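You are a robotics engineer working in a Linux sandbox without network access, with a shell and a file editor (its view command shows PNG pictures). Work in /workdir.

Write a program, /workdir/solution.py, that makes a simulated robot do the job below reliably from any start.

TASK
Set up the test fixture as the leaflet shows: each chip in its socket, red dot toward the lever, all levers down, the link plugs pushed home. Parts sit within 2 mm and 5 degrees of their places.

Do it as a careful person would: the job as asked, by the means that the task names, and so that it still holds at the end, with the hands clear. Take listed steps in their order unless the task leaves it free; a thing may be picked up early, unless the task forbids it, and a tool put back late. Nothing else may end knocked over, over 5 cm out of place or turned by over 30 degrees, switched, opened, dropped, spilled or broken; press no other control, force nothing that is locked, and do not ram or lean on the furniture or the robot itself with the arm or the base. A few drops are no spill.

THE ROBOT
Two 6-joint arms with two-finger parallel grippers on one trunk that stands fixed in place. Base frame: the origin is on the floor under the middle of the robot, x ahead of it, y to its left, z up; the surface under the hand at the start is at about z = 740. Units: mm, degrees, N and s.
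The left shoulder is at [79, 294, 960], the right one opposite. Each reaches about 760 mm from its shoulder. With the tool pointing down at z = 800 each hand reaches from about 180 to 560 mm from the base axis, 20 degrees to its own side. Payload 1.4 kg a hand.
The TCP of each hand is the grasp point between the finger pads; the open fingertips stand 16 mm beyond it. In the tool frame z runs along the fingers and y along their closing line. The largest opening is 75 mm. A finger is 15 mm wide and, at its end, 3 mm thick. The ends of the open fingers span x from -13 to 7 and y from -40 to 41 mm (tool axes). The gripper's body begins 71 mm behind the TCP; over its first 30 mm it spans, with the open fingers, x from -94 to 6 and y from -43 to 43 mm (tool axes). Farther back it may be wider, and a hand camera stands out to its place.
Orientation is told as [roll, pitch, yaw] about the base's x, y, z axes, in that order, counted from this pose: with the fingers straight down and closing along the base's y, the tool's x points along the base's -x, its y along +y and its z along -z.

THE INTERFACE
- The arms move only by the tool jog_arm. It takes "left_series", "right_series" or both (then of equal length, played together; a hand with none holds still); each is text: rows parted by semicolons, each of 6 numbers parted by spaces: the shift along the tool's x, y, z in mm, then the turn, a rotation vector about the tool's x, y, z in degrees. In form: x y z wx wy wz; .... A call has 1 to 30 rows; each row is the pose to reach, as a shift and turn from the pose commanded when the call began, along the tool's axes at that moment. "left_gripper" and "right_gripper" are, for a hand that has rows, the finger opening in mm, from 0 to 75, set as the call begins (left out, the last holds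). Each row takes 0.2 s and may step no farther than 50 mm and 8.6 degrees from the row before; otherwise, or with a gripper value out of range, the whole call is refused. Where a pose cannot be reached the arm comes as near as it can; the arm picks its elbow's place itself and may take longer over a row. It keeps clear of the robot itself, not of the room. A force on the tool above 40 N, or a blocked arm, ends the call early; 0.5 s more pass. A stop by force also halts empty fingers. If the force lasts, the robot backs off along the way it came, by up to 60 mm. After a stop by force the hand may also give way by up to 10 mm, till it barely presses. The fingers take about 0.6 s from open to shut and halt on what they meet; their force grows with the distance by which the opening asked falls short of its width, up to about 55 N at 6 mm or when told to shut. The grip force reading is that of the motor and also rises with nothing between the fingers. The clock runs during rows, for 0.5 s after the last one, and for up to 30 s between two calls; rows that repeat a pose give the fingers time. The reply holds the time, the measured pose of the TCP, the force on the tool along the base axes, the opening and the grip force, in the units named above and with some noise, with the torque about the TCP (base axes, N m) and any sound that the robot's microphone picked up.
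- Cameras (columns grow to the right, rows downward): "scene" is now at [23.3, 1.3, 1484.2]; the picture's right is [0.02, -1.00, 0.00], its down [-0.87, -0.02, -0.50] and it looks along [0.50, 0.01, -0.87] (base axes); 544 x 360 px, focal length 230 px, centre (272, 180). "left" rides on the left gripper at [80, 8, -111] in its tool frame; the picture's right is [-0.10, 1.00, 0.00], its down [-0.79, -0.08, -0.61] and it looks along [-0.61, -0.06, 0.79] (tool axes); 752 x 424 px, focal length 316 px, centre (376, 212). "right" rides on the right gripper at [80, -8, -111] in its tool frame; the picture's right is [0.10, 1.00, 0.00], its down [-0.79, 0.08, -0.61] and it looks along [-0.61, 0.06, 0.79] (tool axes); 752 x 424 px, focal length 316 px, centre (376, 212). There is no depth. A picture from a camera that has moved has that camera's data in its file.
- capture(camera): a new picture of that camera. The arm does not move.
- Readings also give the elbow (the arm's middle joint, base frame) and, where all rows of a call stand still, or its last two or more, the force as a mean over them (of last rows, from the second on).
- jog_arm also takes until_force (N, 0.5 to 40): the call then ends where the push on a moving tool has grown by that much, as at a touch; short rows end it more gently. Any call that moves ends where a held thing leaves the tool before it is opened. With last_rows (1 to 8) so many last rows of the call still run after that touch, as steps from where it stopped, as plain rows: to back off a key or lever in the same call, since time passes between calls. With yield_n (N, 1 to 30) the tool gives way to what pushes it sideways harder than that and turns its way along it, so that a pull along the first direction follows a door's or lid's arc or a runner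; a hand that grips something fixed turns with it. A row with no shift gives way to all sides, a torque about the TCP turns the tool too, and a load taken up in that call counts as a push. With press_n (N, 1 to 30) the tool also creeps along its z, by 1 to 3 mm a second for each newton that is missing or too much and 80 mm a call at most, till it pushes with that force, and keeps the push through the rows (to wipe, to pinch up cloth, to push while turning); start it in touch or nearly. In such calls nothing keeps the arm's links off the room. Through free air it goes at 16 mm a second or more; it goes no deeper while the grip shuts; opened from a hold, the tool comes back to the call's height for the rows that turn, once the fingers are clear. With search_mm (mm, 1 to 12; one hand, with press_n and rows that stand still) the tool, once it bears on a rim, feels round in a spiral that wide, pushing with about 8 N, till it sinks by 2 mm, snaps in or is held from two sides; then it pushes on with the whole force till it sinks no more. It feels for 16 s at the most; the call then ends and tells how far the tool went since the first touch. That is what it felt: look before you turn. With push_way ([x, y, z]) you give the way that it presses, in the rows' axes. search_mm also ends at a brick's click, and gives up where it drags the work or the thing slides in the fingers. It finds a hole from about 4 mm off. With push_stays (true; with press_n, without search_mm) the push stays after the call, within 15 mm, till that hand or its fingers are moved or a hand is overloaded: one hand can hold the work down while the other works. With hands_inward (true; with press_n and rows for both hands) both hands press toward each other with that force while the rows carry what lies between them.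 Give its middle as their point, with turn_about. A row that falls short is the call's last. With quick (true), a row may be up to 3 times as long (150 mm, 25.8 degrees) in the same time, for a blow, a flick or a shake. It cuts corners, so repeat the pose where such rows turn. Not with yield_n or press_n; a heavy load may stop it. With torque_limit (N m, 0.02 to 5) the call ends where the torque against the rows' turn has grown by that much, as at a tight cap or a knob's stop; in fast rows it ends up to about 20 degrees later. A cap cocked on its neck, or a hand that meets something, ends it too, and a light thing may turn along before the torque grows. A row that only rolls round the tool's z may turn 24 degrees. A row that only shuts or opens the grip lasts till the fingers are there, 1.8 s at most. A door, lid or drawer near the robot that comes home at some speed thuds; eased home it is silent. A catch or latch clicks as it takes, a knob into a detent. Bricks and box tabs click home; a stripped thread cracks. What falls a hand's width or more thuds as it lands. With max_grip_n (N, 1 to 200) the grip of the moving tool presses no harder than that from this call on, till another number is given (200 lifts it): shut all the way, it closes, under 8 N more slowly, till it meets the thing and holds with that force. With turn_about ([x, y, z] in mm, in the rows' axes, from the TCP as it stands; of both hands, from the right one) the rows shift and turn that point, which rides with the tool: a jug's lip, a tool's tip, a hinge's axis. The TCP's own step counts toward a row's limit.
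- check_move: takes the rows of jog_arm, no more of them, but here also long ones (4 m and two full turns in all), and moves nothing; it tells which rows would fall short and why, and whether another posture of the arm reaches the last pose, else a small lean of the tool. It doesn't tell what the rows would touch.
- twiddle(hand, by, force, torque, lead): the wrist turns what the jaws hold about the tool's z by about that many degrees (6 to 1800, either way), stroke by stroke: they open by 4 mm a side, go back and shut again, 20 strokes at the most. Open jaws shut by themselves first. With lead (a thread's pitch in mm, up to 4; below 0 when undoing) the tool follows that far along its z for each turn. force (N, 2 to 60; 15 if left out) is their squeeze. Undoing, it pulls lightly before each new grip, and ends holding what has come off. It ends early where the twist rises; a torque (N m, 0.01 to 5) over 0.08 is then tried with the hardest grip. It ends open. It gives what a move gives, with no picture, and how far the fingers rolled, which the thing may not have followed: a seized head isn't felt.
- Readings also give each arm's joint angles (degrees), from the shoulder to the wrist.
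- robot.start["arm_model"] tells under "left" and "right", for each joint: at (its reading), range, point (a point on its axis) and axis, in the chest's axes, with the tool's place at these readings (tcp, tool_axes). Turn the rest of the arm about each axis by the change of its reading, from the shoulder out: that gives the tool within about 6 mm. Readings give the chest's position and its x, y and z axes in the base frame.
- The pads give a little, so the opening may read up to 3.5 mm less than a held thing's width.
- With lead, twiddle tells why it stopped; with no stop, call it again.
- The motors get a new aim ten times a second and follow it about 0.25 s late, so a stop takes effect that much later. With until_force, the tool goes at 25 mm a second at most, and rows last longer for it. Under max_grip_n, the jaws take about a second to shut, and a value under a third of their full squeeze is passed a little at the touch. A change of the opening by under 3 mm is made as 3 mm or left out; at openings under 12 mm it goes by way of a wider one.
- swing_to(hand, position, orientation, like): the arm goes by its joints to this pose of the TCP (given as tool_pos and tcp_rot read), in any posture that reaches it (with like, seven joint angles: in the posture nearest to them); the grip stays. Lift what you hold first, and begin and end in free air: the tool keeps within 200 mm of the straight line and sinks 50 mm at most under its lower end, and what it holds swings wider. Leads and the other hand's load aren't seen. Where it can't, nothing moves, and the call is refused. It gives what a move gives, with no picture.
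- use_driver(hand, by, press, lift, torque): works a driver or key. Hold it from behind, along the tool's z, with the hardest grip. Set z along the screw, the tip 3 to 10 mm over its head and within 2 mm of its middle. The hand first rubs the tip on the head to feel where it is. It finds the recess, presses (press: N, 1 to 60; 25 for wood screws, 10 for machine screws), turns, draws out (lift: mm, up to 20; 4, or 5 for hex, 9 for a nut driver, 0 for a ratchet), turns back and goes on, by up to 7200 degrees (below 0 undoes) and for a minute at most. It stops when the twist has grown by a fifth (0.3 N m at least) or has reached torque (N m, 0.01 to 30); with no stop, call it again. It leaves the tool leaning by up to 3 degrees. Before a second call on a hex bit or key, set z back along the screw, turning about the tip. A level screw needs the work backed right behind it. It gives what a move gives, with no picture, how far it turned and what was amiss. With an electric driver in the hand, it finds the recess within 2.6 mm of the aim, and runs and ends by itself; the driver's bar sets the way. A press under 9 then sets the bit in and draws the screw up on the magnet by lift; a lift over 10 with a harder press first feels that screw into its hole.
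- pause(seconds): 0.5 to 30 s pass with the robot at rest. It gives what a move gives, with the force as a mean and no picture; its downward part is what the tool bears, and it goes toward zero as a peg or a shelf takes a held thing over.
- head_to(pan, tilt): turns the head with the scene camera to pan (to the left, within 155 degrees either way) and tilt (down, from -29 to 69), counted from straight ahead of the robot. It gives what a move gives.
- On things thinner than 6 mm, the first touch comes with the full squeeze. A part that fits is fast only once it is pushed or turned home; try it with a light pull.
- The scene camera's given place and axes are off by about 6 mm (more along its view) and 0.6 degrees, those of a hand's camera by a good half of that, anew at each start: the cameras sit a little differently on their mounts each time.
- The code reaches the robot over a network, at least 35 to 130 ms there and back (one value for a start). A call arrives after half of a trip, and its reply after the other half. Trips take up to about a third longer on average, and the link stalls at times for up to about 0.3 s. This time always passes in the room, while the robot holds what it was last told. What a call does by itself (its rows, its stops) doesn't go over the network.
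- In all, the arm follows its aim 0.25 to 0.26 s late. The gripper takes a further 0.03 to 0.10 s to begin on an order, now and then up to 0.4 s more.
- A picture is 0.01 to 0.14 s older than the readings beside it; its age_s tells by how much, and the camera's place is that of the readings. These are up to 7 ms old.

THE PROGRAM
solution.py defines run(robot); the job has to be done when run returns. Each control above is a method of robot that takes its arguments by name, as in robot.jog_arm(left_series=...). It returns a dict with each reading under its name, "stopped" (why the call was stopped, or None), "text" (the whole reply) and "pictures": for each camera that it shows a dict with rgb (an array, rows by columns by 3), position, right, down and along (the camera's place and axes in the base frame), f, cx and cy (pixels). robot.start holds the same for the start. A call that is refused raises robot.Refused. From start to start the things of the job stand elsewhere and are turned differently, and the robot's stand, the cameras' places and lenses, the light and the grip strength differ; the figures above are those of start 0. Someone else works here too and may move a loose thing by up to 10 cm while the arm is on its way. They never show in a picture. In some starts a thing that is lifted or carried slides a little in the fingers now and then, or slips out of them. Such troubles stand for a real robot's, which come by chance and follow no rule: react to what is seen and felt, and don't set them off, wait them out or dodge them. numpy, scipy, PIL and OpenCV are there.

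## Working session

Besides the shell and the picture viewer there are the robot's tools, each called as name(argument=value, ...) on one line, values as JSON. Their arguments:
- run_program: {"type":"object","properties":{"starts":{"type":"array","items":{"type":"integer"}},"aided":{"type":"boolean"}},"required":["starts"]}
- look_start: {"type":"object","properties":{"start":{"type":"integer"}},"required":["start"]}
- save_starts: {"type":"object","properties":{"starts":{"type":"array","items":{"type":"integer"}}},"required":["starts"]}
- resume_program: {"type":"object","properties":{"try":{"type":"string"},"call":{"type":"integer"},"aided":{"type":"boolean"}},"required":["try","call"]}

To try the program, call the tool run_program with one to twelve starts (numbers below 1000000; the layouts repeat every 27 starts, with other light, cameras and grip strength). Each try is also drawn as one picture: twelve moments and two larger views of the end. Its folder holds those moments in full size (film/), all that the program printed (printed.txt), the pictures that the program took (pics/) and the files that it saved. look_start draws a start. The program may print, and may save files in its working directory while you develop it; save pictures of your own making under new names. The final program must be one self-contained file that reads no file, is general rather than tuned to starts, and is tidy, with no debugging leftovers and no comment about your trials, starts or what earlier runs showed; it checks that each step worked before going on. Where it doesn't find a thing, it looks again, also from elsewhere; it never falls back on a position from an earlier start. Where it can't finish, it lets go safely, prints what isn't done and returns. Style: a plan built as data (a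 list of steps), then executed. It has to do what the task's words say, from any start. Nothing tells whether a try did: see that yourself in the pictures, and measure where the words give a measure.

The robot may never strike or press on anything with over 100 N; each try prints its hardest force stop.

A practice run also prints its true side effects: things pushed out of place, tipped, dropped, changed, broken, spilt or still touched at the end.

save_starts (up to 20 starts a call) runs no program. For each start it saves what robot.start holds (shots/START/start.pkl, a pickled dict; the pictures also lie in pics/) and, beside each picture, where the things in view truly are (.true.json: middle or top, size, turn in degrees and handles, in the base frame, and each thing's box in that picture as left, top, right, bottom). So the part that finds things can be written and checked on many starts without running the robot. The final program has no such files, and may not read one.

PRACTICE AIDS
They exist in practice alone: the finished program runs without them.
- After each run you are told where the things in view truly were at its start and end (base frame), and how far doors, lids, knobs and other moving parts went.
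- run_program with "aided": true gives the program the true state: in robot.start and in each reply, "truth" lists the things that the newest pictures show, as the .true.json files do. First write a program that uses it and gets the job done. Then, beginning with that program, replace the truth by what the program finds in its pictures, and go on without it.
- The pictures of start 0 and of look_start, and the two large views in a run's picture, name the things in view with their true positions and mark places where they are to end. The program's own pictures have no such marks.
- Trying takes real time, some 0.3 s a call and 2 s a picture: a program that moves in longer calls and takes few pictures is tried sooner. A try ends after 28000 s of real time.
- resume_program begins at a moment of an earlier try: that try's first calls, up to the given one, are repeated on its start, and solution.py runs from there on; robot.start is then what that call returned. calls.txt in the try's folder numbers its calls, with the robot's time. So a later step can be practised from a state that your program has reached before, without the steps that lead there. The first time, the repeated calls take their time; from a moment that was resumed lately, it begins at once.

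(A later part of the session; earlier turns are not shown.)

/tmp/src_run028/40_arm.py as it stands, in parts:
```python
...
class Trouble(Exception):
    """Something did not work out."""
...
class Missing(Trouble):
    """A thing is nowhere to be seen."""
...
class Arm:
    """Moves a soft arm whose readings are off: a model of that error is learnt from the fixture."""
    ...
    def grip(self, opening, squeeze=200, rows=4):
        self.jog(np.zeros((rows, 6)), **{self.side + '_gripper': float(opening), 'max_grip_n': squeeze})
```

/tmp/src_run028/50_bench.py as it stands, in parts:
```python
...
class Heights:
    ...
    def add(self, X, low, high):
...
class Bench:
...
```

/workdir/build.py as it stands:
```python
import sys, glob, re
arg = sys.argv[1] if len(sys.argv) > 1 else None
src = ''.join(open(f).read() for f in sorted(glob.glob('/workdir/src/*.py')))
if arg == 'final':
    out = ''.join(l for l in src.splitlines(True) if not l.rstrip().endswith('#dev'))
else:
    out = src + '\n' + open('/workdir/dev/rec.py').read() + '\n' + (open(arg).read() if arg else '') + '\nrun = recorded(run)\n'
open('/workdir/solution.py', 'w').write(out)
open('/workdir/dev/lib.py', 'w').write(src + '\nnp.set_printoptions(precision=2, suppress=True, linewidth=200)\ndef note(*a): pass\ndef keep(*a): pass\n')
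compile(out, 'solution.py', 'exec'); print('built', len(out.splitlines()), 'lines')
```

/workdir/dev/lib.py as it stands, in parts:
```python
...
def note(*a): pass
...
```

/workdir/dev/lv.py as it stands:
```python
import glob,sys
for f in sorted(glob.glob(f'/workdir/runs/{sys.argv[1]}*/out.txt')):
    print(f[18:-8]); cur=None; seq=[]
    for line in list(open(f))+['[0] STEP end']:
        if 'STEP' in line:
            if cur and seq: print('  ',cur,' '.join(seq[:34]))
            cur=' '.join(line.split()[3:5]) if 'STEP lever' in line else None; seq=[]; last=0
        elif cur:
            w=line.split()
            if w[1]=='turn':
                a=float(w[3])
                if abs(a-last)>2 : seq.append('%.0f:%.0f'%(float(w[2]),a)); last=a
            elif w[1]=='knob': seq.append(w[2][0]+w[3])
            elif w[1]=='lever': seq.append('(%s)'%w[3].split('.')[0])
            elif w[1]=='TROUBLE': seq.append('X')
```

```bash
cd /workdir && cat src/10_geometry.py src/30_vision.py
```

```text
"""Sets up the test fixture: six chips into their sockets, six levers down, four link plugs home.

The arms are soft and their readings are off, so every fine move is guided by the hand's own camera,
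which places itself by the printed board and fits the parts' outlines. The plan is at the end of the file.
"""
from contextlib import suppress

import cv2
import numpy as np
from scipy.optimize import least_squares
from scipy.spatial.transform import Rotation

# ---------------------------------------------------------------- geometry (mm, degrees)

inv = np.linalg.inv
norm = np.linalg.norm
DOWN = np.diag([-1., 1., -1., 1.])      # tool axes with the fingers straight down
TABLE = 740.


def pose(shift=(0, 0, 0), turn=(0, 0, 0)):
    """Rigid transform(s) from a shift and a rotation vector."""
    shift, turn = np.broadcast_arrays(np.asarray(shift, float), np.asarray(turn, float))
    M = np.zeros(shift.shape[:-1] + (4, 4))
    M[..., :3, :3] = Rotation.from_rotvec(np.radians(turn).reshape(-1, 3)).as_matrix().reshape(M.shape[:-2] + (3, 3))
    M[..., :3, 3], M[..., 3, 3] = shift, 1
    return M


def parts(M):
    """Shift and rotation vector of transform(s), as six numbers."""
    turn = Rotation.from_matrix(M[..., :3, :3].reshape(-1, 3, 3)).as_rotvec().reshape(M.shape[:-2] + (3,))
    return np.concatenate([M[..., :3, 3], np.degrees(turn)], -1)


def spin(axis, degrees):
    """Rotation(s) about one coordinate axis."""
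    a = np.radians(degrees)
    M = np.zeros(np.shape(a) + (4, 4))
    i, j = (axis + 1) % 3, (axis + 2) % 3
    M[..., axis, axis] = M[..., 3, 3] = 1
    M[..., i, i] = M[..., j, j] = np.cos(a)
    M[..., j, i] = np.sin(a)
    M[..., i, j] = -np.sin(a)
    return M


def shift(x=0., y=0., z=0.):
    M = np.eye(4)
    M[:3, 3] = x, y, z
    return M


def level(x, y, z, yaw):
    return shift(x, y, z) @ spin(2, yaw)


def raised(X, rise):
    return shift(z=rise) @ X


def apart(A, B):
    return norm(A[..., :3, 3] - B[..., :3, 3], axis=-1)


def heading(M):
    return np.degrees(np.arctan2(M[..., 1, 0], M[..., 0, 0]))


def wrap(degrees):
    return (degrees + 180) % 360 - 180


def carry(M, points):
    return np.asarray(points, float) @ np.swapaxes(M[..., :3, :3], -1, -2) + M[..., None, :3, 3]


def unit(v):
    return v / (norm(v, axis=-1, keepdims=True) + 1e-9)


def between(A, B, count):
    """Poses on the straight way from A (left out) to B."""
    d = parts(inv(A) @ B) * np.arange(1, count + 1)[:, None] / count
    return A @ pose(d[:, :3], d[:, 3:])


# ---------------------------------------------------------------- fitting outlines to pictures
# An outline is an array of rows: a point, the edge's direction (the inside lies to its left), and
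# the change of colour from the outside to the inside.

class View:
    """A picture and its camera's pose. cover lists convex bodies that hide part of it; glow tells
    by how many pixels bright areas spread into dark ones at full contrast."""

    def __init__(self, picture, camera, cover=(), glow=.8):
        self.rgb = picture['rgb'].astype(np.float32)
        self.soft = self.plain = cv2.GaussianBlur(self.rgb, (0, 0), .6)
        self.f, self.centre = picture['f'], np.array([picture['cx'] - .5, picture['cy'] - .5])
        self.camera, self.glow = camera, glow
        self.open = np.zeros(self.rgb.shape[:2], np.uint8)
        self.open[4:-4, 4:-4] = 1
        for corners in cover:
            self.hide(corners)

    def hide(self, corners):
        hull = cv2.convexHull(np.clip(np.rint(self.pixels(corners)), -9999, 9999).astype(np.int32))
        cv2.fillConvexPoly(self.open, hull, 0)
        cv2.polylines(self.open, [hull], True, 0, 5)

    def project(self, Q):
        return Q[..., :2] / np.maximum(Q[..., 2:], 1.) * self.f + self.centre

    def pixels(self, points):
        return self.project(carry(inv(self.camera), points))

    def on_level(self, pixels, z):
        """Where the rays of these pixels come down to height z."""
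        pixels = np.asarray(pixels, float)
        rays = np.concatenate([(pixels - self.centre) / self.f, np.ones(pixels.shape[:-1] + (1,))], -1)
        rays = rays @ self.camera[:3, :3].T
        return self.camera[:3, 3] + rays * (z - self.camera[2, 3]) / np.minimum(rays[..., 2:], -1e-3)

    def sees(self, points):
        return nearest(self.open, self.pixels(points)) > 0

    def colours(self, points):
        return nearest(self.plain, self.pixels(points)[self.sees(points)])

    def colour(self, points):
        """Median colour of those points that are in sight, or None."""
        return np.median(self.colours(points), 0) if self.sees(points).any() else None

    def balance(self, greys, table):
        """Take out the camera's cast, paleness and brightness, given samples of how it shows greys and the table."""
        greys = np.log(np.array(greys) + 4)
        logs, table = (np.log(rgb + 4) - np.median(greys - greys[:, 1:2], 0) for rgb in (self.soft, np.array(table)))
        light, tint = logs.mean(2, keepdims=True), np.clip(np.median(table[:, 2] - table[:, 0]), .1, .45)
        self.plain = (150 * np.exp(light - np.median(table.mean(1)) + (logs - light) * .26 / tint)).astype(np.float32)

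    def edges(self, X, outline):
        """Pixels and inward normals of an outline at the pose(s) X."""
        M = inv(self.camera) @ X
        at = self.project(carry(M, outline[:, :3]))
        along = unit(self.project(carry(M, outline[:, :3] + .1 * outline[:, 3:6])) - at)
        return at, along[..., ::-1] * [1, -1]


def nearest(image, pixels):
    at = np.clip(np.rint(pixels), 0, [image.shape[1] - 1, image.shape[0] - 1]).astype(int)
    return image[at[..., 1], at[..., 0]]


def blobs(mask, least):
    """Pixel lists of a mask's connected parts, the largest first."""
    count, labels, stats, _ = cv2.connectedComponentsWithStats(mask.astype(np.uint8))
    found = []
    for k in 1 + np.argsort(-stats[1:, 4]):
        x, y, w, h, area = stats[k]
        if area >= least:
            found.append(np.argwhere(labels[y:y + h, x:x + w] == k)[:, ::-1] + [x, y])
    return found


def sample(image, pixels):
    grid = pixels.astype(np.float32).reshape(len(pixels), -1, 2)
    return cv2.remap(image, grid, None, cv2.INTER_LINEAR, borderMode=cv2.BORDER_REPLICATE).reshape(
        pixels.shape[:-1] + image.shape[2:])


def edge(a, b, change, step=3., trim=1.):
    a, b = np.array(a, float), np.array(b, float)
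    length = norm(b - a)
    count = max(1, round((length - 2 * trim) / step))
    at = trim + (np.arange(count) + .5) * (length - 2 * trim) / count
    return np.c_[a + at[:, None] * unit(b - a), np.tile(np.r_[unit(b - a), unit(np.array(change, float))], (count, 1))]


def rectangle(x, y, z, half_x, half_y, change, step=3., trim=1., sides=(0, 1, 2, 3)):
    c = [(x + i * half_x, y + j * half_y, z) for i, j in ((-1, -1), (1, -1), (1, 1), (-1, 1), (-1, -1))]
    return np.vstack([edge(c[k], c[k + 1], change, step, trim) for k in sides])


def circle(x, y, z, radius, change, count=8):
    a = np.arange(count) * 2 * np.pi / count
    return np.c_[x + radius * np.cos(a), y + radius * np.sin(a), np.full(count, z), -np.sin(a), np.cos(a), 0 * a,
                 np.tile(unit(np.array(change, float)), (count, 1))]


def box(low, high):
    return np.array([(x, y, z) for x in (low[0], high[0]) for y in (low[1], high[1]) for z in (low[2], high[2])], float)


def behind(eye, points, boxes):
    """Which points are hidden from the eye by any of the boxes (each a low and a high corner)."""
    way = points - eye
    way = np.where(abs(way) < 1e-9, 1e-9, way)
    crossings = (np.array(boxes, float)[:, :, None] - eye) / way
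    enter, leave = crossings.min(1).max(2), crossings.max(1).min(2)
    return ((enter < leave) & (enter < 1 - .6 / norm(way, axis=1)) & (leave > 0)).any(0)


def in_sight(view, shape, X):
    """The part of a shape's outline that the view shows; a shape maps an eye's place to an outline."""
    outline = shape((inv(X) @ view.camera)[:3, 3])
    return outline[view.sees(carry(X, outline[:, :3]))]


def grid(*ranges):
    """All combinations of (reach, step) ranges about zero."""
    axes = [np.arange(-round(reach / step), round(reach / step) + 1) * step for reach, step in ranges]
    return np.stack(np.meshgrid(*axes, indexing='ij'), -1).reshape(-1, len(axes))


def match(view, outline, poses, blur, limit=30.):
    """How well the picture's edges agree with an outline at each of many poses."""
    image = cv2.GaussianBlur(view.rgb, (0, 0), blur)
    slopes = np.dstack([cv2.Sobel(image, -1, 1, 0), cv2.Sobel(image, -1, 0, 1)]) * (blur / 3.2) * view.open[..., None]
    scores = []
    for some in np.array_split(poses, 1 + len(poses) * len(outline) // 200000):
        at, inward = view.edges(some, outline)
        slope = np.einsum('pnkc,nc->pnk', nearest(slopes, at).reshape(at.shape[:2] + (2, 3)), outline[:, 6:9])
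        scores.append(np.clip((slope * inward).sum(-1), -limit, limit).mean(1))
    return np.concatenate(scores)


def trace(view, X, outline, reach, adapt=False):
    """For each row the strongest fitting edge within reach pixels: its place, normal, weight and
    contrast. With adapt, the change of colour is taken from the picture itself."""
    at, inward = view.edges(X, outline)
    steps = np.arange(-reach - 1, reach + 1.01, .5)
    strip = (at[:, None, None] + steps[:, None, None] * inward[:, None, None]
             + np.array([-1, 0, 1.])[:, None] * (inward[:, ::-1] * [1, -1])[:, None, None])
    profile, change = sample(view.soft, strip).mean(2), outline[:, 6:9]
    if adapt:
        change = unit(profile[:, -3:].mean(1) - profile[:, :3].mean(1) + 20 * change)
    slope = np.einsum('nsc,nc->ns', profile[:, 2:] - profile[:, :-2], change)
    middle, steps = slope[:, 1:-1], steps[2:-2]
    peaks = (middle >= slope[:, :-2]) & (middle > slope[:, 2:]) & (middle > 4)
    merit = np.where(peaks, middle * np.exp(-.5 * (steps / (.7 * reach)) ** 2), 0)
    best, rows = merit.argmax(1), np.arange(len(outline))
    a, b, c = slope[rows, best], slope[rows, best + 1], slope[rows, best + 2]
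    found = merit[rows, best] > 0
    outside, inside = (profile[rows, np.clip(best + 2 + k, 0, len(steps) + 3)] for k in (-3, 3))
    shares = np.maximum((inside - outside) * change, 1e-3)
    contrast = (shares * (inside - outside) / (inside + outside + 1)).sum(1) / shares.sum(1)
    off = found * (steps[best] + .25 * (a - c) / np.minimum(a - 2 * b + c, -1e-6) + view.glow * contrast)
    return at + off[:, None] * inward, inward, found * np.minimum(b / 20, 1), contrast


class Fit:
    """A shape fitted to views, beginning at start. It is expected at the pose guess, give or take
    doubt (three shifts, three turns) along the axes of the frame about. Gives the pose, the share
    and the number of outline rows that agree, and what the pictures tell in that frame. The edges
    of a small thing count for less, and may stand against any background."""

    def __init__(self, views, shape, guess, doubt, about=None, start=None, reaches=(8, 6, 4, 3, 2), small=True):
        about = guess if about is None else about
        local = inv(about) @ guess
        change = np.eye(4) if start is None else inv(about) @ start @ inv(local)
        prior = 1 / np.array(doubt, float) ** 2
        self.pose, self.share, self.count, self.information = guess, 0., 0, np.zeros((6, 6))
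        for reach in reaches:
            X = about @ change @ local
            outlines = [(view, in_sight(view, shape, X)) for view in views]
            traces = [(view, rows[:, :3], *trace(view, X, rows, reach, small and reach < 3)) for view, rows in outlines if len(rows) >= 8]
            if not traces:
                return
            for _ in range(4):
                miss, J, weight, contrast = map(np.concatenate, zip(*(self.misses(about, change @ local, *each) for each in traces)))
                W = weight / (1 + (miss / (.4 * reach)) ** 2) ** 2 / (2. if small else .7) ** 2
                information = J.T @ (J * W[:, None])
                step = -np.linalg.solve(information + np.diag(prior), J.T @ (W * miss) + prior * parts(change))
                change = pose(step[:3], step[3:]) @ change
        agree = (weight > .3) & (abs(miss) < 1)
        self.pose, self.share, self.count, self.information = about @ change @ local, agree.mean(), agree.sum(), information
        self.glow = views[0].glow + (W * miss * contrast).sum() / ((W * contrast ** 2).sum() + 30)

    def convinces(self, share, count):
        """Whether that share and number of rows agree, or a greater share of somewhat fewer."""
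        return self.share > share and self.count > count or self.share > (1 + share) / 2 and self.count > .65 * count

    @staticmethod
    def misses(about, X, view, points, target, inward, weight, contrast):
        seen, P = inv(view.camera) @ about, carry(X, points)
        Q = carry(seen, P)
        pull = np.c_[inward, -(inward * Q[:, :2]).sum(1) / Q[:, 2]] * view.f / Q[:, 2:] @ seen[:3, :3]
        return ((view.project(Q) - target) * inward).sum(1), np.c_[pull, np.radians(np.cross(P, pull))], weight, contrast
```

```bash
cd /workdir && grep -h "left the tool\|not in the hand\|not on socket\|not home" -H runs/0{1[5-9],2[0-9]}_*/out.txt | sed 's/runs.//; s/.out.txt//' | cut -c1-130; ls runs | wc -l
```

```text
017_start0:[194] TROUBLE the right arm was stopped: stopped in row 13 (right hand): the held thing left the tool; the commanded po
017_start0:[226] TROUBLE the white plug is not in the hand
017_start4:[298] TROUBLE the white plug is not in the hand
017_start4:[326] TROUBLE the white plug is not in the hand
017_start4:[353] TROUBLE the white plug is not in the hand
017_start4:[361] TROUBLE the white plug is not in the hand
017_start4:[390] TROUBLE the white plug is not in the hand
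017_start4:[406] TROUBLE the white plug is not in the hand
017_start4:[434] TROUBLE the white plug is not in the hand
017_start4:[440] TROUBLE the white plug is not in the hand
017_start4:[468] TROUBLE the white plug is not in the hand
017_start4:[476] TROUBLE the white plug is not in the hand
017_start4:[492] TROUBLE the white plug is not in the hand
017_start4:[506] TROUBLE the white plug is not in the hand
017_start4:[567] TROUBLE the red plug is not in the hand
017_start4:[583] TROUBLE the red plug is not in the hand
017_start4:[621] TROUBLE the red plug is not in the hand
017_start4:[635] TROUBLE the red plug is not in the hand
017_start4:[681] TROUBLE the red plug is not in the hand
017_start4:[691] TROUBLE the red plug is not in the hand
017_start4:[738] TROUBLE the red plug is not in the hand
021_start27:[177] TROUBLE the right arm was stopped: stopped in row 16 (right hand): the held thing left the tool; the commanded p
023_start76:[116] TROUBLE the left arm was stopped: stopped in row 5 (left hand): the held thing left the tool; the commanded pose
023_start76:[135] TROUBLE the left arm was stopped: stopped in row 6 (left hand): the held thing left the tool; the commanded pose
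023_start76:[153] TROUBLE the left arm was stopped: stopped in row 6 (left hand): the held thing left the tool; the commanded pose
023_start76:[172] TROUBLE the left arm was stopped: stopped in row 6 (left hand): the held thing left the tool; the commanded pose
023_start76:[191] TROUBLE the left arm was stopped: stopped in row 8 (left hand): the held thing left the tool; the commanded pose
023_start76:[210] TROUBLE the left arm was stopped: stopped in row 6 (left hand): the held thing left the tool; the commanded pose
023_start76:[229] TROUBLE the left arm was stopped: stopped in row 7 (left hand): the held thing left the tool; the commanded pose
023_start76:[248] TROUBLE the left arm was stopped: stopped in row 6 (left hand): the held thing left the tool; the commanded pose
023_start76:[282] TROUBLE the left arm was stopped: stopped in row 3 (left hand): the held thing left the tool; the commanded pose
023_start76:[301] TROUBLE the left arm was stopped: stopped in row 6 (left hand): the held thing left the tool; the commanded pose
023_start76:[320] TROUBLE the left arm was stopped: stopped in row 6 (left hand): the held thing left the tool; the commanded pose
023_start76:[452] TROUBLE the white chip is not in the hand
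025_start55:[46] TROUBLE the red plug is not in the hand
025_start55:[68] TROUBLE the red plug is not in the hand
025_start55:[106] TROUBLE the red plug is not in the hand
025_start69:[59] TROUBLE the blue plug is not in the hand
025_start72:[161] TROUBLE the yellow plug is not in the hand
026_start105:[889] TROUBLE the left arm was stopped: stopped in row 14 (left hand): the held thing left the tool; the commanded po
026_start99:[740] TROUBLE the right arm was stopped: stopped in row 1 (right hand): the held thing left the tool; the commanded po
028_start81:[594] TROUBLE the right arm was stopped: stopped in row 28 (right hand): the held thing left the tool; the commanded p
028_start81:[597] TROUBLE the blue plug is not in the hand
76
```

```bash
cd /workdir && cat > exp/d1.py <<'E'
# practice only: open the fingers in mid-carry to see how things land and whether they are found again
_follow, dropped, RNG = Arm.follow, set(), [None]
def follow(self, postures, **grip):
    t, rng = self.load, RNG[0]
    if t and len(postures) > 14 and (type(t), t.colour) not in dropped and rng.random() < .6:
        dropped.add((type(t), t.colour))
        i = rng.integers(4, len(postures) - 5)
        _follow(self, postures[:i])
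        with suppress(Trouble): _follow(self, postures[i:i + 3], grip=self.opening + 8)
        self.grip(0, 20, 6)
        note('DROP', t.kind, t.colour, i, len(postures), (self.pose @ self.hold)[:3, 3], bool(t.final[self.grasp]))
        BUDGET[0] = 0
        raise Trouble('dropped on purpose')
    _follow(self, postures, **grip)
Arm.follow = follow
BUDGET = [0]
_search, _look_at = search, Bench.look_at
def search(bench, Kind, colour, near=None):
    count = [0]
    def look_at(self, *a, **k):
        count[0] += 1
        if near is not None and count[0] > 3: raise Missing('gave up early')
        v = _look_at(self, *a, **k)
        if near is not None and count[0] == 1: note('LANDED', Kind.kind, colour, near)
        return v
    Bench.look_at = look_at
    try: return _search(bench, Kind, colour, near)
    finally: Bench.look_at = _look_at
_run = run
def run(robot):
    RNG[0] = np.random.default_rng(int(robot.start['pictures']['scene']['rgb'].sum()))
    _run(robot)
E
python3 build.py exp/d1.py
```

```text
built 1911 lines
```

run_program(starts=[95,97,98,100,101,104,108,109])

```text
start 95: the program ran to its end; ended at 1399 s after 814 calls; force stops 0; side effects: none; picture: runs/029_start95/film.png
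truly, at the start (base frame, mm): white chip middle [500.0, 262.0, 755.0], turned -82.0 degrees; purple chip middle [414.0, 298.0, 755.0], turned 98.0 degrees; grey chip middle [507.0, 214.0, 755.0], turned -82.0 degrees; purple chip middle [427.0, 203.0, 755.0], turned -82.0 degrees; white chip middle [421.0, 251.0, 755.0], turned 98.0 degrees; grey chip middle [493.0, 309.0, 755.0], turned -82.0 degrees; red link plug middle [668.0, -227.0, 746.0], turned -48.0 degrees; yellow link plug middle [373.0, -130.0, 746.0], turned 121.0 degrees; blue link plug middle [358.0, -226.0, 746.0], turned -144.0 degrees; white link plug middle [324.0, -312.0, 746.0], turned 56.0 degrees; socket six lever middle [454.0, -131.0, 801.0], turned to 0.0 degrees (shut 90.0, open 0.0); socket five lever middle [454.0, -81.0, 801.0], turned to 0.0 degrees (shut 90.0, open 0.0); socket four lever middle [454.0, -31.0, 801.0], turned to 0.0 degrees (shut 90.0, open 0.0); socket three lever middle [454.0, 19.0, 801.0], turned to 0.0 degrees (shut 90.0, open 0.0); socket two lever middle [454.0, 69.0, 801.0], turned to 0.0 degrees (shut 90.0, open 0.0); socket one lever middle [454.0, 119.0, 801.0], turned to 0.0 degrees (shut 90.0, open 0.0)
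truly, at the end (base frame, mm): 
truly, parts that move: socket six lever turns from 90 (shut) to 0 (open) degrees: 0 at the start, 0 to 0 on the way, 0 at the end; socket five lever turns from 90 (shut) to 0 (open) degrees: 0 at the start, 0 to 0 on the way, 0 at the end; socket four lever turns from 90 (shut) to 0 (open) degrees: 0 at the start, 0 to 0 on the way, 0 at the end; socket three lever turns from 90 (shut) to 0 (open) degrees: 0 at the start, 0 to 0 on the way, 0 at the end; socket two lever turns from 90 (shut) to 0 (open) degrees: 0 at the start, 0 to 0 on the way, 0 at the end; socket one lever turns from 90 (shut) to 0 (open) degrees: 0 at the start, 0 to 0 on the way, 0 at the end
Not done: purple chip in socket 4 (gave up early)
Not done: grey chip in socket 6 (gave up early)
Not done: lever 4 down (it needs the purple chip in socket 4)
Not done: lever 6 down (it needs the grey chip in socket 6)
Not done: yellow plug home in jack C (gave up early)

start 97: the program ran to its end; ended at 1398 s after 849 calls; force stops 0; side effects: none; picture: runs/029_start97/film.png
truly, at the start (base frame, mm): white chip middle [581.0, 314.0, 755.0], turned -76.0 degrees; purple chip middle [492.0, 341.0, 755.0], turned 104.0 degrees; grey chip middle [593.0, 267.0, 755.0], turned -76.0 degrees; purple chip middle [515.0, 248.0, 755.0], turned -76.0 degrees; white chip middle [503.0, 294.0, 755.0], turned 104.0 degrees; grey chip middle [569.0, 360.0, 755.0], turned -76.0 degrees; red link plug middle [352.0, -134.0, 746.0], turned -153.0 degrees; yellow link plug middle [362.0, -66.0, 746.0], turned -145.0 degrees; blue link plug middle [574.0, -241.0, 746.0], turned -143.0 degrees; white link plug middle [331.0, -319.0, 750.0], turned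 -49.0 degrees; socket five lever middle [454.0, -81.0, 801.0], turned to 0.0 degrees (shut 90.0, open 0.0); socket four lever middle [454.0, -31.0, 801.0], turned to 0.0 degrees (shut 90.0, open 0.0); socket six lever middle [454.0, -131.0, 801.0], turned to 0.0 degrees (shut 90.0, open 0.0); socket three lever middle [454.0, 19.0, 801.0], turned to 0.0 degrees (shut 90.0, open 0.0); socket two lever middle [454.0, 69.0, 801.0], turned to 0.0 degrees (shut 90.0, open 0.0); socket one lever middle [454.0, 119.0, 801.0], turned to 0.0 degrees (shut 90.0, open 0.0)
truly, at the end (base frame, mm): 
truly, parts that move: socket five lever turns from 90 (shut) to 0 (open) degrees: 0 at the start, 0 to 0 on the way, 0 at the end; socket four lever turns from 90 (shut) to 0 (open) degrees: 0 at the start, 0 to 0 on the way, 0 at the end; socket six lever turns from 90 (shut) to 0 (open) degrees: 0 at the start, 0 to 0 on the way, 0 at the end; socket three lever turns from 90 (shut) to 0 (open) degrees: 0 at the start, 0 to 0 on the way, 0 at the end; socket two lever turns from 90 (shut) to 0 (open) degrees: 0 at the start, 0 to 0 on the way, 0 at the end; socket one lever turns from 90 (shut) to 0 (open) degrees: 0 at the start, 0 to 0 on the way, 0 at the end
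Not done: white chip in socket 5 (gave up early)
Not done: lever 5 down (it needs the white chip in socket 5)

start 98: the program ran to its end; ended at 1855 s after 1018 calls; force stops 0; side effects: none; picture: runs/029_start98/film.png
truly, at the start (base frame, mm): white chip middle [570.0, 200.0, 755.0], turned -77.0 degrees; purple chip middle [481.0, 229.0, 755.0], turned 103.0 degrees; grey chip middle [581.0, 154.0, 755.0], turned -77.0 degrees; purple chip middle [503.0, 136.0, 755.0], turned -77.0 degrees; white chip middle [492.0, 182.0, 755.0], turned 103.0 degrees; grey chip middle [559.0, 247.0, 755.0], turned -77.0 degrees; red link plug middle [660.0, -246.0, 746.0], turned -15.0 degrees; yellow link plug middle [330.0, -292.0, 746.0], turned -108.0 degrees; blue link plug middle [653.0, -330.0, 746.0], turned 21.0 degrees; white link plug middle [643.0, -131.0, 746.0], turned -38.0 degrees; socket four lever middle [454.0, -131.0, 801.0], turned to 0.0 degrees (shut 90.0, open 0.0); socket five lever middle [454.0, -181.0, 801.0], turned to 0.0 degrees (shut 90.0, open 0.0); socket three lever middle [454.0, -81.0, 801.0], turned to 0.0 degrees (shut 90.0, open 0.0); socket two lever middle [454.0, -31.0, 801.0], turned to 0.0 degrees (shut 90.0, open 0.0); socket one lever middle [454.0, 19.0, 801.0], turned to 0.0 degrees (shut 90.0, open 0.0); plug holder middle [490.0, -400.0, 751.0], turned -90.0 degrees
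truly, at the end (base frame, mm): white chip middle [485.0, 5.0, 785.0], turned -90.0 degrees; purple chip middle [484.0, -45.0, 785.0], turned -90.0 degrees; grey chip middle [484.0, -95.0, 785.0], turned -90.0 degrees; purple chip middle [485.0, -145.0, 785.0], turned -90.0 degrees; white chip middle [485.0, -195.0, 785.0], turned -90.0 degrees; grey chip middle [553.0, 221.0, 750.0], turned 112.0 degrees; red link plug middle [565.0, 5.0, 779.0], turned 90.0 degrees; yellow link plug middle [565.0, -95.0, 779.0], turned 90.0 degrees; blue link plug middle [565.0, -145.0, 779.0], turned -90.0 degrees; white link plug middle [565.0, -245.0, 779.0], turned -90.0 degrees; socket six lever middle [454.0, -231.0, 801.0], turned to 0.0 degrees (shut 90.0, open 0.0); plug holder middle [490.0, -400.0, 751.0], turned -90.0 degrees; socket five lever middle [434.0, -181.0, 781.0], turned to 90.0 degrees (shut 90.0, open 0.0); socket four lever middle [434.0, -131.0, 781.0], turned to 90.0 degrees (shut 90.0, open 0.0); chip rest middle [531.0, 192.0, 748.0], turned -77.0 degrees
truly, parts that move: socket four lever turns from 90 (shut) to 0 (open) degrees: 0 at the start, 0 to 90 on the way, 90 at the end; socket five lever turns from 90 (shut) to 0 (open) degrees: 0 at the start, 0 to 90 on the way, 90 at the end; socket three lever turns from 90 (shut) to 0 (open) degrees: 0 at the start, 0 to 90 on the way, 90 at the end; socket two lever turns from 90 (shut) to 0 (open) degrees: 0 at the start, 0 to 90 on the way, 90 at the end; socket one lever turns from 90 (shut) to 0 (open) degrees: 0 at the start, 0 to 90 on the way, 90 at the end; socket six lever turns from 90 (shut) to 0 (open) degrees: 0 at the start, 0 to 0 on the way, 0 at the end
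Not done: grey chip in socket 6 (no grey chip is in sight)
Not done: lever 6 down (it needs the grey chip in socket 6)

start 100: the program ran to its end; ended at 1726 s after 974 calls; force stops 0; side effects: none; picture: runs/029_start100/film.png
truly, at the start (base frame, mm): white chip middle [544.0, 115.0, 755.0], turned -92.0 degrees; purple chip middle [466.0, 166.0, 755.0], turned 88.0 degrees; grey chip middle [542.0, 67.0, 755.0], turned -92.0 degrees; purple chip middle [462.0, 70.0, 755.0], turned -92.0 degrees; white chip middle [464.0, 118.0, 755.0], turned 88.0 degrees; grey chip middle [546.0, 163.0, 755.0], turned -92.0 degrees; red link plug middle [630.0, -219.0, 746.0], turned -99.0 degrees; yellow link plug middle [629.0, -368.0, 746.0], turned 77.0 degrees; blue link plug middle [363.0, -273.0, 746.0], turned -93.0 degrees; white link plug middle [417.0, -431.0, 747.0], turned -153.0 degrees; socket three lever middle [454.0, -131.0, 801.0], turned to 0.0 degrees (shut 90.0, open 0.0); socket four lever middle [454.0, -182.0, 801.0], turned to 0.0 degrees (shut 90.0, open 0.0); socket two lever middle [454.0, -82.0, 801.0], turned to 0.0 degrees (shut 90.0, open 0.0); socket five lever middle [454.0, -231.0, 801.0], turned to 0.0 degrees (shut 90.0, open 0.0); socket one lever middle [454.0, -31.0, 801.0], turned to 0.0 degrees (shut 90.0, open 0.0); socket six lever middle [454.0, -281.0, 801.0], turned to 0.0 degrees (shut 90.0, open 0.0)
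truly, at the end (base frame, mm): purple chip middle [485.0, -195.0, 785.0], turned -90.0 degrees; grey chip middle [484.0, -295.0, 785.0], turned -90.0 degrees; purple chip middle [484.0, -95.0, 785.0], turned -90.0 degrees; white chip middle [485.0, -45.0, 785.0], turned -90.0 degrees; grey chip middle [485.0, -145.0, 785.0], turned -90.0 degrees; red link plug middle [565.0, -45.0, 779.0], turned 90.0 degrees; yellow link plug middle [565.0, -145.0, 779.0], turned 90.0 degrees; blue link plug middle [565.0, -195.0, 779.0], turned 90.0 degrees; white link plug middle [565.0, -295.0, 779.0], turned 90.0 degrees; socket six lever middle [434.0, -281.0, 781.0], turned to 90.0 degrees (shut 90.0, open 0.0); plug holder middle [446.0, -482.0, 751.0], turned -99.0 degrees; socket five lever middle [454.0, -231.0, 801.0], turned to 0.0 degrees (shut 90.0, open 0.0); socket four lever middle [434.0, -182.0, 781.0], turned to 90.0 degrees (shut 90.0, open 0.0); socket three lever middle [434.0, -131.0, 781.0], turned to 90.0 degrees (shut 90.0, open 0.0); socket two lever middle [434.0, -82.0, 781.0], turned to 90.0 degrees (shut 90.0, open 0.0); chip rest middle [504.0, 116.0, 748.0], turned -92.0 degrees
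truly, parts that move: socket three lever turns from 90 (shut) to 0 (open) degrees: 0 at the start, 0 to 90 on the way, 90 at the end; socket four lever turns from 90 (shut) to 0 (open) degrees: 0 at the start, 0 to 90 on the way, 90 at the end; socket two lever turns from 90 (shut) to 0 (open) degrees: 0 at the start, 0 to 90 on the way, 90 at the end; socket five lever turns from 90 (shut) to 0 (open) degrees: 0 at the start, 0 to 0 on the way, 0 at the end; socket one lever turns from 90 (shut) to 0 (open) degrees: 0 at the start, 0 to 90 on the way, 90 at the end; socket six lever turns from 90 (shut) to 0 (open) degrees: 0 at the start, 0 to 90 on the way, 90 at the end
Not done: white chip in socket 5 (no white chip is in sight)
Not done: lever 5 down (it needs the white chip in socket 5)

start 101: the program ran to its end; ended at 1805 s after 991 calls; force stops 0; side effects: none; picture: runs/029_start101/film.png
truly, at the start (base frame, mm): white chip middle [429.0, 219.0, 755.0], turned -75.0 degrees; purple chip middle [339.0, 244.0, 755.0], turned 105.0 degrees; grey chip middle [441.0, 173.0, 755.0], turned -75.0 degrees; purple chip middle [364.0, 151.0, 755.0], turned -75.0 degrees; white chip middle [351.0, 198.0, 755.0], turned 105.0 degrees; grey chip middle [416.0, 265.0, 755.0], turned -75.0 degrees; red link plug middle [686.0, -318.0, 746.0], turned -72.0 degrees; yellow link plug middle [400.0, -328.0, 746.0], turned 72.0 degrees; blue link plug middle [675.0, -201.0, 746.0], turned -1.0 degrees; white link plug middle [616.0, -331.0, 746.0], turned -41.0 degrees; plug holder middle [490.0, -400.0, 751.0], turned -90.0 degrees; socket six lever middle [454.0, -231.0, 801.0], turned to 0.0 degrees (shut 90.0, open 0.0); chip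 rest middle [390.0, 208.0, 748.0], turned -75.0 degrees; socket five lever middle [454.0, -181.0, 801.0], turned to 0.0 degrees (shut 90.0, open 0.0); socket four lever middle [454.0, -131.0, 801.0], turned to 0.0 degrees (shut 90.0, open 0.0)
truly, at the end (base frame, mm): white chip middle [485.0, 103.0, 744.0], turned 166.0 degrees; purple chip middle [484.0, -145.0, 785.0], turned -90.0 degrees; grey chip middle [484.0, -95.0, 785.0], turned -90.0 degrees; purple chip middle [471.0, -18.0, 778.0], turned 86.0 degrees; white chip middle [484.0, 5.0, 785.0], turned -90.0 degrees; grey chip middle [484.0, -245.0, 785.0], turned -90.0 degrees; red link plug middle [565.0, 5.0, 779.0], turned 90.0 degrees; yellow link plug middle [565.0, -95.0, 779.0], turned 90.0 degrees; blue link plug middle [565.0, -145.0, 779.0], turned 90.0 degrees; white link plug middle [565.0, -245.0, 779.0], turned 90.0 degrees; socket six lever middle [434.0, -231.0, 781.0], turned to 90.0 degrees (shut 90.0, open 0.0); plug holder middle [490.0, -400.0, 751.0], turned -90.0 degrees; socket five lever middle [454.0, -181.0, 801.0], turned to 0.0 degrees (shut 90.0, open 0.0); chip rest middle [389.0, 210.0, 748.0], turned -74.0 degrees; socket four lever middle [434.0, -131.0, 781.0], turned to 90.0 degrees (shut 90.0, open 0.0)
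truly, parts that move: socket six lever turns from 90 (shut) to 0 (open) degrees: 0 at the start, 0 to 90 on the way, 90 at the end; socket five lever turns from 90 (shut) to 0 (open) degrees: 0 at the start, 0 to 0 on the way, 0 at the end; socket four lever turns from 90 (shut) to 0 (open) degrees: 0 at the start, 0 to 90 on the way, 90 at the end; socket three lever turns from 90 (shut) to 0 (open) degrees: 0 at the start, 0 to 90 on the way, 90 at the end; socket two lever turns from 90 (shut) to 0 (open) degrees: 0 at the start, 0 to 0 on the way, 0 at the end; socket one lever turns from 90 (shut) to 0 (open) degrees: 0 at the start, 0 to 90 on the way, 90 at the end
Not done: purple chip in socket 2 (gave up early)
Not done: white chip in socket 5 (no white chip is in sight)
Not done: lever 2 down (it needs the purple chip in socket 2)
Not done: lever 5 down (it needs the white chip in socket 5)

start 104: the program ran to its end; ended at 1327 s after 762 calls; force stops 0; side effects: none; picture: runs/029_start104/film.png
truly, at the start (base frame, mm): white chip middle [458.0, 313.0, 755.0], turned -64.0 degrees; purple chip middle [365.0, 321.0, 755.0], turned 116.0 degrees; grey chip middle [480.0, 270.0, 755.0], turned -64.0 degrees; purple chip middle [408.0, 235.0, 755.0], turned -64.0 degrees; white chip middle [387.0, 278.0, 755.0], turned 116.0 degrees; grey chip middle [437.0, 356.0, 755.0], turned -64.0 degrees; red link plug middle [664.0, -121.0, 746.0], turned -112.0 degrees; yellow link plug middle [675.0, -273.0, 746.0], turned 133.0 degrees; blue link plug middle [432.0, -315.0, 750.0], turned 51.0 degrees; white link plug middle [619.0, -189.0, 746.0], turned 0.0 degrees; chip rest middle [423.0, 295.0, 748.0], turned -64.0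 degrees; plug holder middle [448.0, -262.0, 751.0], turned -61.0 degrees; socket one lever middle [454.0, 169.0, 801.0], turned to 0.0 degrees (shut 90.0, open 0.0); socket six lever middle [454.0, -81.0, 801.0], turned to 0.0 degrees (shut 90.0, open 0.0)
truly, at the end (base frame, mm): white chip middle [484.0, 155.0, 785.0], turned -90.0 degrees; purple chip middle [370.0, 304.0, 750.0], turned -62.0 degrees; grey chip middle [484.0, 55.0, 785.0], turned -90.0 degrees; purple chip middle [484.0, 105.0, 785.0], turned -90.0 degrees; white chip middle [484.0, -45.0, 785.0], turned -90.0 degrees; grey chip middle [489.0, 301.0, 750.0], turned -69.0 degrees; red link plug middle [565.0, 155.0, 779.0], turned -90.0 degrees; yellow link plug middle [565.0, 55.0, 779.0], turned 90.0 degrees; blue link plug middle [565.0, 5.0, 779.0], turned -90.0 degrees; white link plug middle [565.0, -95.0, 779.0], turned 90.0 degrees; chip rest middle [421.0, 297.0, 748.0], turned -64.0 degrees; plug holder middle [448.0, -262.0, 751.0], turned -61.0 degrees
truly, parts that move: socket one lever turns from 90 (shut) to 0 (open) degrees: 0 at the start, 0 to 89.9 on the way, 89.9 at the end; socket six lever turns from 90 (shut) to 0 (open) degrees: 0 at the start, 0 to 0 on the way, 0 at the end; socket two lever turns from 90 (shut) to 0 (open) degrees: 0 at the start, 0 to 90 on the way, 90 at the end; socket three lever turns from 90 (shut) to 0 (open) degrees: 0 at the start, 0 to 90 on the way, 90 at the end; socket four lever turns from 90 (shut) to 0 (open) degrees: 0 at the start, 0 to 0 on the way, 0 at the end; socket five lever turns from 90 (shut) to 0 (open) degrees: 0 at the start, 0 to 89.7 on the way, 89.6 at the end
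Not done: purple chip in socket 4 (gave up early)
Not done: grey chip in socket 6 (gave up early)
Not done: lever 4 down (it needs the purple chip in socket 4)
Not done: lever 6 down (it needs the grey chip in socket 6)

start 108: the program ran to its end; ended at 1368 s after 838 calls; force stops 0; side effects: none; picture: runs/029_start108/film.png
truly, at the start (base frame, mm): white chip middle [497.0, 237.0, 755.0], turned -101.0 degrees; purple chip middle [428.0, 300.0, 755.0], turned 79.0 degrees; grey chip middle [488.0, 190.0, 755.0], turned -101.0 degrees; purple chip middle [409.0, 206.0, 755.0], turned -101.0 degrees; white chip middle [419.0, 253.0, 755.0], turned 79.0 degrees; grey chip middle [507.0, 285.0, 755.0], turned -101.0 degrees; red link plug middle [368.0, -70.0, 746.0], turned -13.0 degrees; yellow link plug middle [343.0, -196.0, 746.0], turned -134.0 degrees; blue link plug middle [555.0, -257.0, 746.0], turned -84.0 degrees; white link plug middle [572.0, -446.0, 746.0], turned 28.0 degrees; socket four lever middle [454.0, -82.0, 801.0], turned to 0.0 degrees (shut 90.0, open 0.0); socket five lever middle [454.0, -131.0, 801.0], turned to 0.0 degrees (shut 90.0, open 0.0); socket three lever middle [454.0, -31.0, 801.0], turned to 0.0 degrees (shut 90.0, open 0.0); socket six lever middle [454.0, -181.0, 801.0], turned to 0.0 degrees (shut 90.0, open 0.0); socket two lever middle [454.0, 19.0, 801.0], turned to 0.0 degrees (shut 90.0, open 0.0); chip rest middle [458.0, 245.0, 748.0], turned -101.0 degrees
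truly, at the end (base frame, mm): white chip middle [484.0, 55.0, 785.0], turned -90.0 degrees; purple chip middle [484.0, -95.0, 785.0], turned -90.0 degrees; grey chip middle [484.0, -45.0, 785.0], turned -90.0 degrees; purple chip middle [484.0, 5.0, 785.0], turned -90.0 degrees; white chip middle [484.0, -145.0, 785.0], turned -90.0 degrees; grey chip middle [485.0, -195.0, 785.0], turned -90.0 degrees; red link plug middle [565.0, 55.0, 779.0], turned 90.0 degrees; yellow link plug middle [565.0, -45.0, 779.0], turned 90.0 degrees; blue link plug middle [565.0, -95.0, 779.0], turned 90.0 degrees; white link plug middle [565.0, -195.0, 779.0], turned 90.0 degrees; plug holder middle [490.0, -350.0, 751.0], turned -90.0 degrees; socket six lever middle [434.0, -181.0, 781.0], turned to 90.0 degrees (shut 90.0, open 0.0); chip rest middle [458.0, 244.0, 748.0], turned -102.0 degrees; socket five lever middle [434.0, -131.0, 781.0], turned to 90.0 degrees (shut 90.0, open 0.0); socket four lever middle [434.0, -82.0, 781.0], turned to 90.0 degrees (shut 90.0, open 0.0)
truly, parts that move: socket four lever turns from 90 (shut) to 0 (open) degrees: 0 at the start, 0 to 90 on the way, 90 at the end; socket five lever turns from 90 (shut) to 0 (open) degrees: 0 at the start, 0 to 90 on the way, 90 at the end; socket three lever turns from 90 (shut) to 0 (open) degrees: 0 at the start, 0 to 90 on the way, 90 at the end; socket six lever turns from 90 (shut) to 0 (open) degrees: 0 at the start, 0 to 90 on the way, 90 at the end; socket two lever turns from 90 (shut) to 0 (open) degrees: 0 at the start, 0 to 90 on the way, 90 at the end; socket one lever turns from 90 (shut) to 0 (open) degrees: 0 at the start, 0 to 90 on the way, 90 at the end
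The fixture is set up.

start 109: the program ran to its end; ended at 1778 s after 921 calls; force stops 0; side effects: none; picture: runs/029_start109/film.png
truly, at the start (base frame, mm): white chip middle [493.0, 312.0, 755.0], turned -92.0 degrees; purple chip middle [415.0, 363.0, 755.0], turned 88.0 degrees; grey chip middle [491.0, 264.0, 755.0], turned -92.0 degrees; purple chip middle [411.0, 267.0, 755.0], turned -92.0 degrees; white chip middle [413.0, 315.0, 755.0], turned 88.0 degrees; grey chip middle [495.0, 360.0, 755.0], turned -92.0 degrees; red link plug middle [629.0, 47.0, 746.0], turned -40.0 degrees; yellow link plug middle [528.0, -332.0, 746.0], turned -174.0 degrees; blue link plug middle [558.0, -190.0, 746.0], turned 26.0 degrees; white link plug middle [384.0, -103.0, 746.0], turned 159.0 degrees; plug holder middle [490.0, -250.0, 751.0], turned -90.0 degrees; socket six lever middle [454.0, -81.0, 801.0], turned to 0.0 degrees (shut 90.0, open 0.0); chip rest middle [453.0, 314.0, 748.0], turned -92.0 degrees; socket five lever middle [454.0, -31.0, 801.0], turned to 0.0 degrees (shut 90.0, open 0.0)
truly, at the end (base frame, mm): white chip middle [497.0, 297.0, 750.0], turned 90.0 degrees; purple chip middle [484.0, 105.0, 785.0], turned -90.0 degrees; grey chip middle [484.0, -95.0, 785.0], turned -90.0 degrees; purple chip middle [466.0, 140.0, 789.0], turned 180.0 degrees; white chip middle [485.0, 156.0, 785.0], turned -90.0 degrees; grey chip middle [484.0, 55.0, 785.0], turned -90.0 degrees; yellow link plug middle [565.0, 55.0, 779.0], turned -90.0 degrees; blue link plug middle [559.0, -197.0, 755.0], turned -146.0 degrees; white link plug middle [565.0, -95.0, 779.0], turned 90.0 degrees; chip rest middle [456.0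, 312.0, 748.0], turned -92.0 degrees; plug holder middle [490.0, -250.0, 751.0], turned -90.0 degrees; socket six lever middle [434.0, -81.0, 781.0], turned to 90.0 degrees (shut 90.0, open 0.0); socket three lever middle [434.0, 69.0, 781.0], turned to 90.0 degrees (shut 90.0, open 0.0)
truly, parts that move: socket six lever turns from 90 (shut) to 0 (open) degrees: 0 at the start, 0 to 90 on the way, 90 at the end; socket five lever turns from 90 (shut) to 0 (open) degrees: 0 at the start, 0 to 0 on the way, 0 at the end; socket one lever turns from 90 (shut) to 0 (open) degrees: 0 at the start, 0 to 90 on the way, 90 at the end; socket two lever turns from 90 (shut) to 0 (open) degrees: 0 at the start, 0 to 90 on the way, 90 at the end; socket three lever turns from 90 (shut) to 0 (open) degrees: 0 at the start, 0 to 90 on the way, 90 at the end; socket four lever turns from 90 (shut) to 0 (open) degrees: 0 at the start, 0 to 0 on the way, 0 at the end
Not done: purple chip in socket 4 (no purple chip is in sight)
Not done: white chip in socket 5 (no white chip is in sight)
Not done: lever 4 down (it needs the purple chip in socket 4)
Not done: lever 5 down (it needs the white chip in socket 5)
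Not done: red plug home in jack A (gave up early)
Not done: blue plug home in jack D (gave up early)
```

```bash
cd /workdir; grep -h "DROP\|LANDED\|gave up\|in sight" -H runs/029_*/out.txt | sed 's/runs.029_//; s/.out.txt//' | cut -c1-120; python3 dev/lv.py 029_start95 | cut -c1-150; ls runs/029_start95 runs/029_start95/film
```

```text
start100:[54] DROP chip white 10 17 [478.14 -41.38 840.16] True
start100:[60] LANDED chip white [478.14 -41.56 861.53]
start100:[169] DROP chip grey 25 34 [ 340.28 -100.27  846.51] True
start100:[174] LANDED chip grey [ 342.26 -102.13  868.13]
start100:[226] DROP chip purple 12 18 [341.82   2.35 792.84] True
start100:[231] LANDED chip purple [341.72   2.62 811.07]
start100:[406] TROUBLE no white chip is in sight
start100:[670] DROP plug red 10 31 [399.58 116.97 823.13] True
start100:[675] LANDED plug red [397.58 118.03 841.89]
start100:[811] DROP plug white 7 38 [ 411.11 -417.84  838.15] False
start100:[816] LANDED plug white [ 409.97 -418.39  857.32]
start101:[52] DROP chip white 15 21 [487.97   5.98 842.12] True
start101:[58] LANDED chip white [486.83   7.39 858.95]
start101:[151] DROP chip purple 15 23 [487.84 -42.66 860.37] True
start101:[157] LANDED chip purple [488.25 -44.01 876.5 ]
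start101:[161] TROUBLE gave up early
start101:[416] TROUBLE no white chip is in sight
start101:[455] DROP chip grey 9 28 [ 417.52 -121.27  845.78] True
start101:[460] LANDED chip grey [ 413.91 -121.27  863.16]
start101:[648] DROP plug red 10 36 [ 656.51 -284.49  851.75] False
start101:[653] LANDED plug red [ 655.99 -286.2   869.74]
start101:[775] DROP plug blue 14 35 [ 431.11 -201.24  859.06] True
start101:[780] LANDED plug blue [ 430.91 -201.26  878.68]
start101:[878] DROP plug white 23 31 [ 358.66 -166.9   832.32] False
start101:[883] LANDED plug white [ 356.4  -168.25  852.58]
start104:[163] DROP chip purple 7 22 [386.31 232.27 789.68] True
start104:[168] LANDED chip purple [385.45 233.13 805.56]
start104:[172] TROUBLE gave up early
start104:[242] DROP chip grey 10 35 [518.11 244.9  813.99] True
start104:[247] LANDED chip grey [518.04 245.83 830.81]
start104:[251] TROUBLE gave up early
start104:[414] DROP plug yellow 9 38 [ 370.25 -176.48  880.79] True
start104:[419] LANDED plug yellow [ 370.08 -177.4   898.31]
start104:[502] DROP plug red 17 37 [480.14 139.29 866.13] True
start104:[507] LANDED plug red [480.4  137.05 883.78]
start104:[608] DROP plug white 17 34 [ 527.24 -106.23  875.99] True
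start104:[614] LANDED plug white [ 527.59 -107.13  893.92]
start104:[692] DROP plug blue 18 33 [ 368.66 -235.67  799.81] False
start104:[697] LANDED plug blue [ 366.36 -235.67  817.47]
start108:[49] DROP chip white 8 18 [488.38  89.3  831.3 ] True
start108:[54] LANDED chip white [486.92  91.06 847.99]
start108:[166] DROP chip purple 14 21 [343.43  68.75 791.67] True
start108:[171] LANDED chip purple [342.11  70.54 811.76]
start108:[302] DROP chip grey 8 31 [390.97  30.23 834.98] True
start108:[307] LANDED chip grey [389.29  30.8  853.01]
start108:[553] DROP plug white 8 19 [ 434.85 -444.35  778.02] False
start108:[558] LANDED plug white [ 434.17 -443.83  795.05]
start108:[635] DROP plug blue 7 24 [ 535.52 -326.2   789.44] False
start108:[640] LANDED plug blue [ 534.81 -325.73  807.75]
start108:[775] DROP plug yellow 22 30 [ 334.67 -190.36  770.88] False
start108:[780] LANDED plug yellow [ 334.23 -191.58  790.06]
start109:[48] DROP chip white 6 16 [479.45 204.24 826.94] True
start109:[53] LANDED chip white [477.63 204.5  844.64]
start109:[115] DROP chip purple 11 19 [471.77 111.75 860.36] True
start109:[121] LANDED chip purple [471.01 114.28 877.86]
start109:[190] DROP chip grey 9 19 [483.37  97.85 832.06] True
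start109:[196] LANDED chip grey [484.56  99.31 848.51]
start109:[357] TROUBLE no purple chip is in sight
start109:[495] TROUBLE no white chip is in sight
start109:[692] DROP plug red 15 37 [559.88  88.16 853.89] False
start109:[698] LANDED plug red [552.79  97.03 871.95]
start109:[703] TROUBLE gave up early
start109:[722] DROP plug blue 5 37 [ 538.61 -188.43  866.83] False
start109:[727] LANDED plug blue [ 529.83 -190.71  876.73]
start109:[731] TROUBLE gave up early
start109:[752] DROP plug yellow 12 38 [ 447.14 -259.9   797.2 ] False
start109:[757] LANDED plug yellow [ 446.61 -260.09  815.63]
start109:[853] DROP plug white 4 31 [ 338.57 -172.86  844.92] True
start109:[858] LANDED plug white [ 338.28 -172.09  864.18]
start95:[176] DROP chip purple 17 23 [340.31  41.79 792.78] True
start95:[181] LANDED chip purple [339.98  42.55 810.58]
start95:[185] TROUBLE gave up early
start95:[279] DROP chip grey 10 22 [ 463.38 -120.47  875.52] True
start95:[284] LANDED chip grey [ 460.61 -120.57  893.31]
start95:[288] TROUBLE gave up early
start95:[446] DROP plug red 26 44 [428.97 187.58 815.14] False
start95:[451] LANDED plug red [427.82 186.55 831.75]
start95:[464] LANDED plug red [469.59 259.32 747.55]
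start95:[474] LANDED plug red [469.94 259.32 746.83]
start95:[485] LANDED plug red [469.47 254.65 748.19]
start95:[496] LANDED plug red [469.36 255.18 748.65]
start95:[507] LANDED plug red [469.44 254.77 748.19]
start95:[517] LANDED plug red [469.83 259.28 747.46]
start95:[664] DROP plug yellow 24 36 [559.12  29.52 878.57] True
start95:[670] LANDED plug yellow [559.45  30.3  894.41]
start95:[675] TROUBLE gave up early
start97:[74] DROP chip purple 7 18 [507.45 107.95 826.55] True
start97:[79] LANDED chip purple [507.76 109.38 843.57]
start97:[118] DROP chip grey 12 23 [516.36  38.56 832.48] True
start97:[124] LANDED chip grey [515.21  39.93 850.06]
start97:[246] DROP chip white 22 31 [360.04  40.66 847.84] True
start97:[251] LANDED chip white [359.5   40.21 867.25]
start97:[256] TROUBLE gave up early
start97:[606] DROP plug yellow 23 34 [568.29   6.64 881.47] True
start97:[612] LANDED plug yellow [568.66   8.18 897.5 ]
start97:[711] DROP plug red 14 34 [429.    39.16 825.63] False
start97:[716] LANDED plug red [427.8   37.65 842.11]
start97:[782] DROP plug white 7 16 [ 342.8  -191.8   776.54] False
start97:[787] LANDED plug white [ 343.12 -192.37  796.3 ]
start98:[85] DROP chip purple 4 18 [508.3   77.57 811.68] True
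start98:[91] LANDED chip purple [507.01  80.53 829.87]
start98:[163] DROP chip grey 4 27 [563.76 202.08 801.  ] True
start98:[169] LANDED chip grey [562.44 202.48 818.49]
start98:[313] DROP chip white 16 24 [367.97 103.97 794.88] True
start98:[318] LANDED chip white [367.46 105.49 815.02]
start98:[497] TROUBLE no grey chip is in sight
start98:[684] DROP plug red 17 42 [580.53   2.14 811.54] False
start98:[689] LANDED plug red [580.16   0.45 826.38]
start98:[726] LANDED plug red [386.5  131.26 746.5 ]
start98:[808] DROP plug blue 10 34 [ 356.58 -129.58  867.13] True
start98:[813] LANDED plug blue [ 355.98 -131.14  885.99]
start98:[890] DROP plug white 20 32 [ 360.92 -124.11  849.88] False
start98:[895] LANDED plug white [ 360.4  -123.72  869.48]
start98:[970] DROP plug yellow 16 22 [ 336.88 -190.15  772.48] False
start98:[975] LANDED plug yellow [ 337.03 -188.47  793.26]
start95
   1 down (0) l-15 11:6 11:15 11:31 11:56 11:76 11:88 11:94 (91)
   2 down (0) l-15 13:3 15:15 15:38 15:68 15:86 15:96 (91)
   3 down (0) l-15 5:3 13:13 13:49 13:89 13:95 (91)
   4 down X
   5 down (0) l-25 5:6 9:11 9:13 11:30 11:57 11:90 11:96 (91)
   6 down X
runs/029_start95:
calls.txt
film
film.png
log.pk2
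out.txt
pics
printed.txt
profile.txt
solution.py

runs/029_start95/film:
00_0s.png
01_43s.png
02_102s.png
03_145s.png
04_207s.png
05_329s.png
06_460s.png
07_710s.png
08_841s.png
09_985s.png
10_1213s.png
11_1399s.png
```

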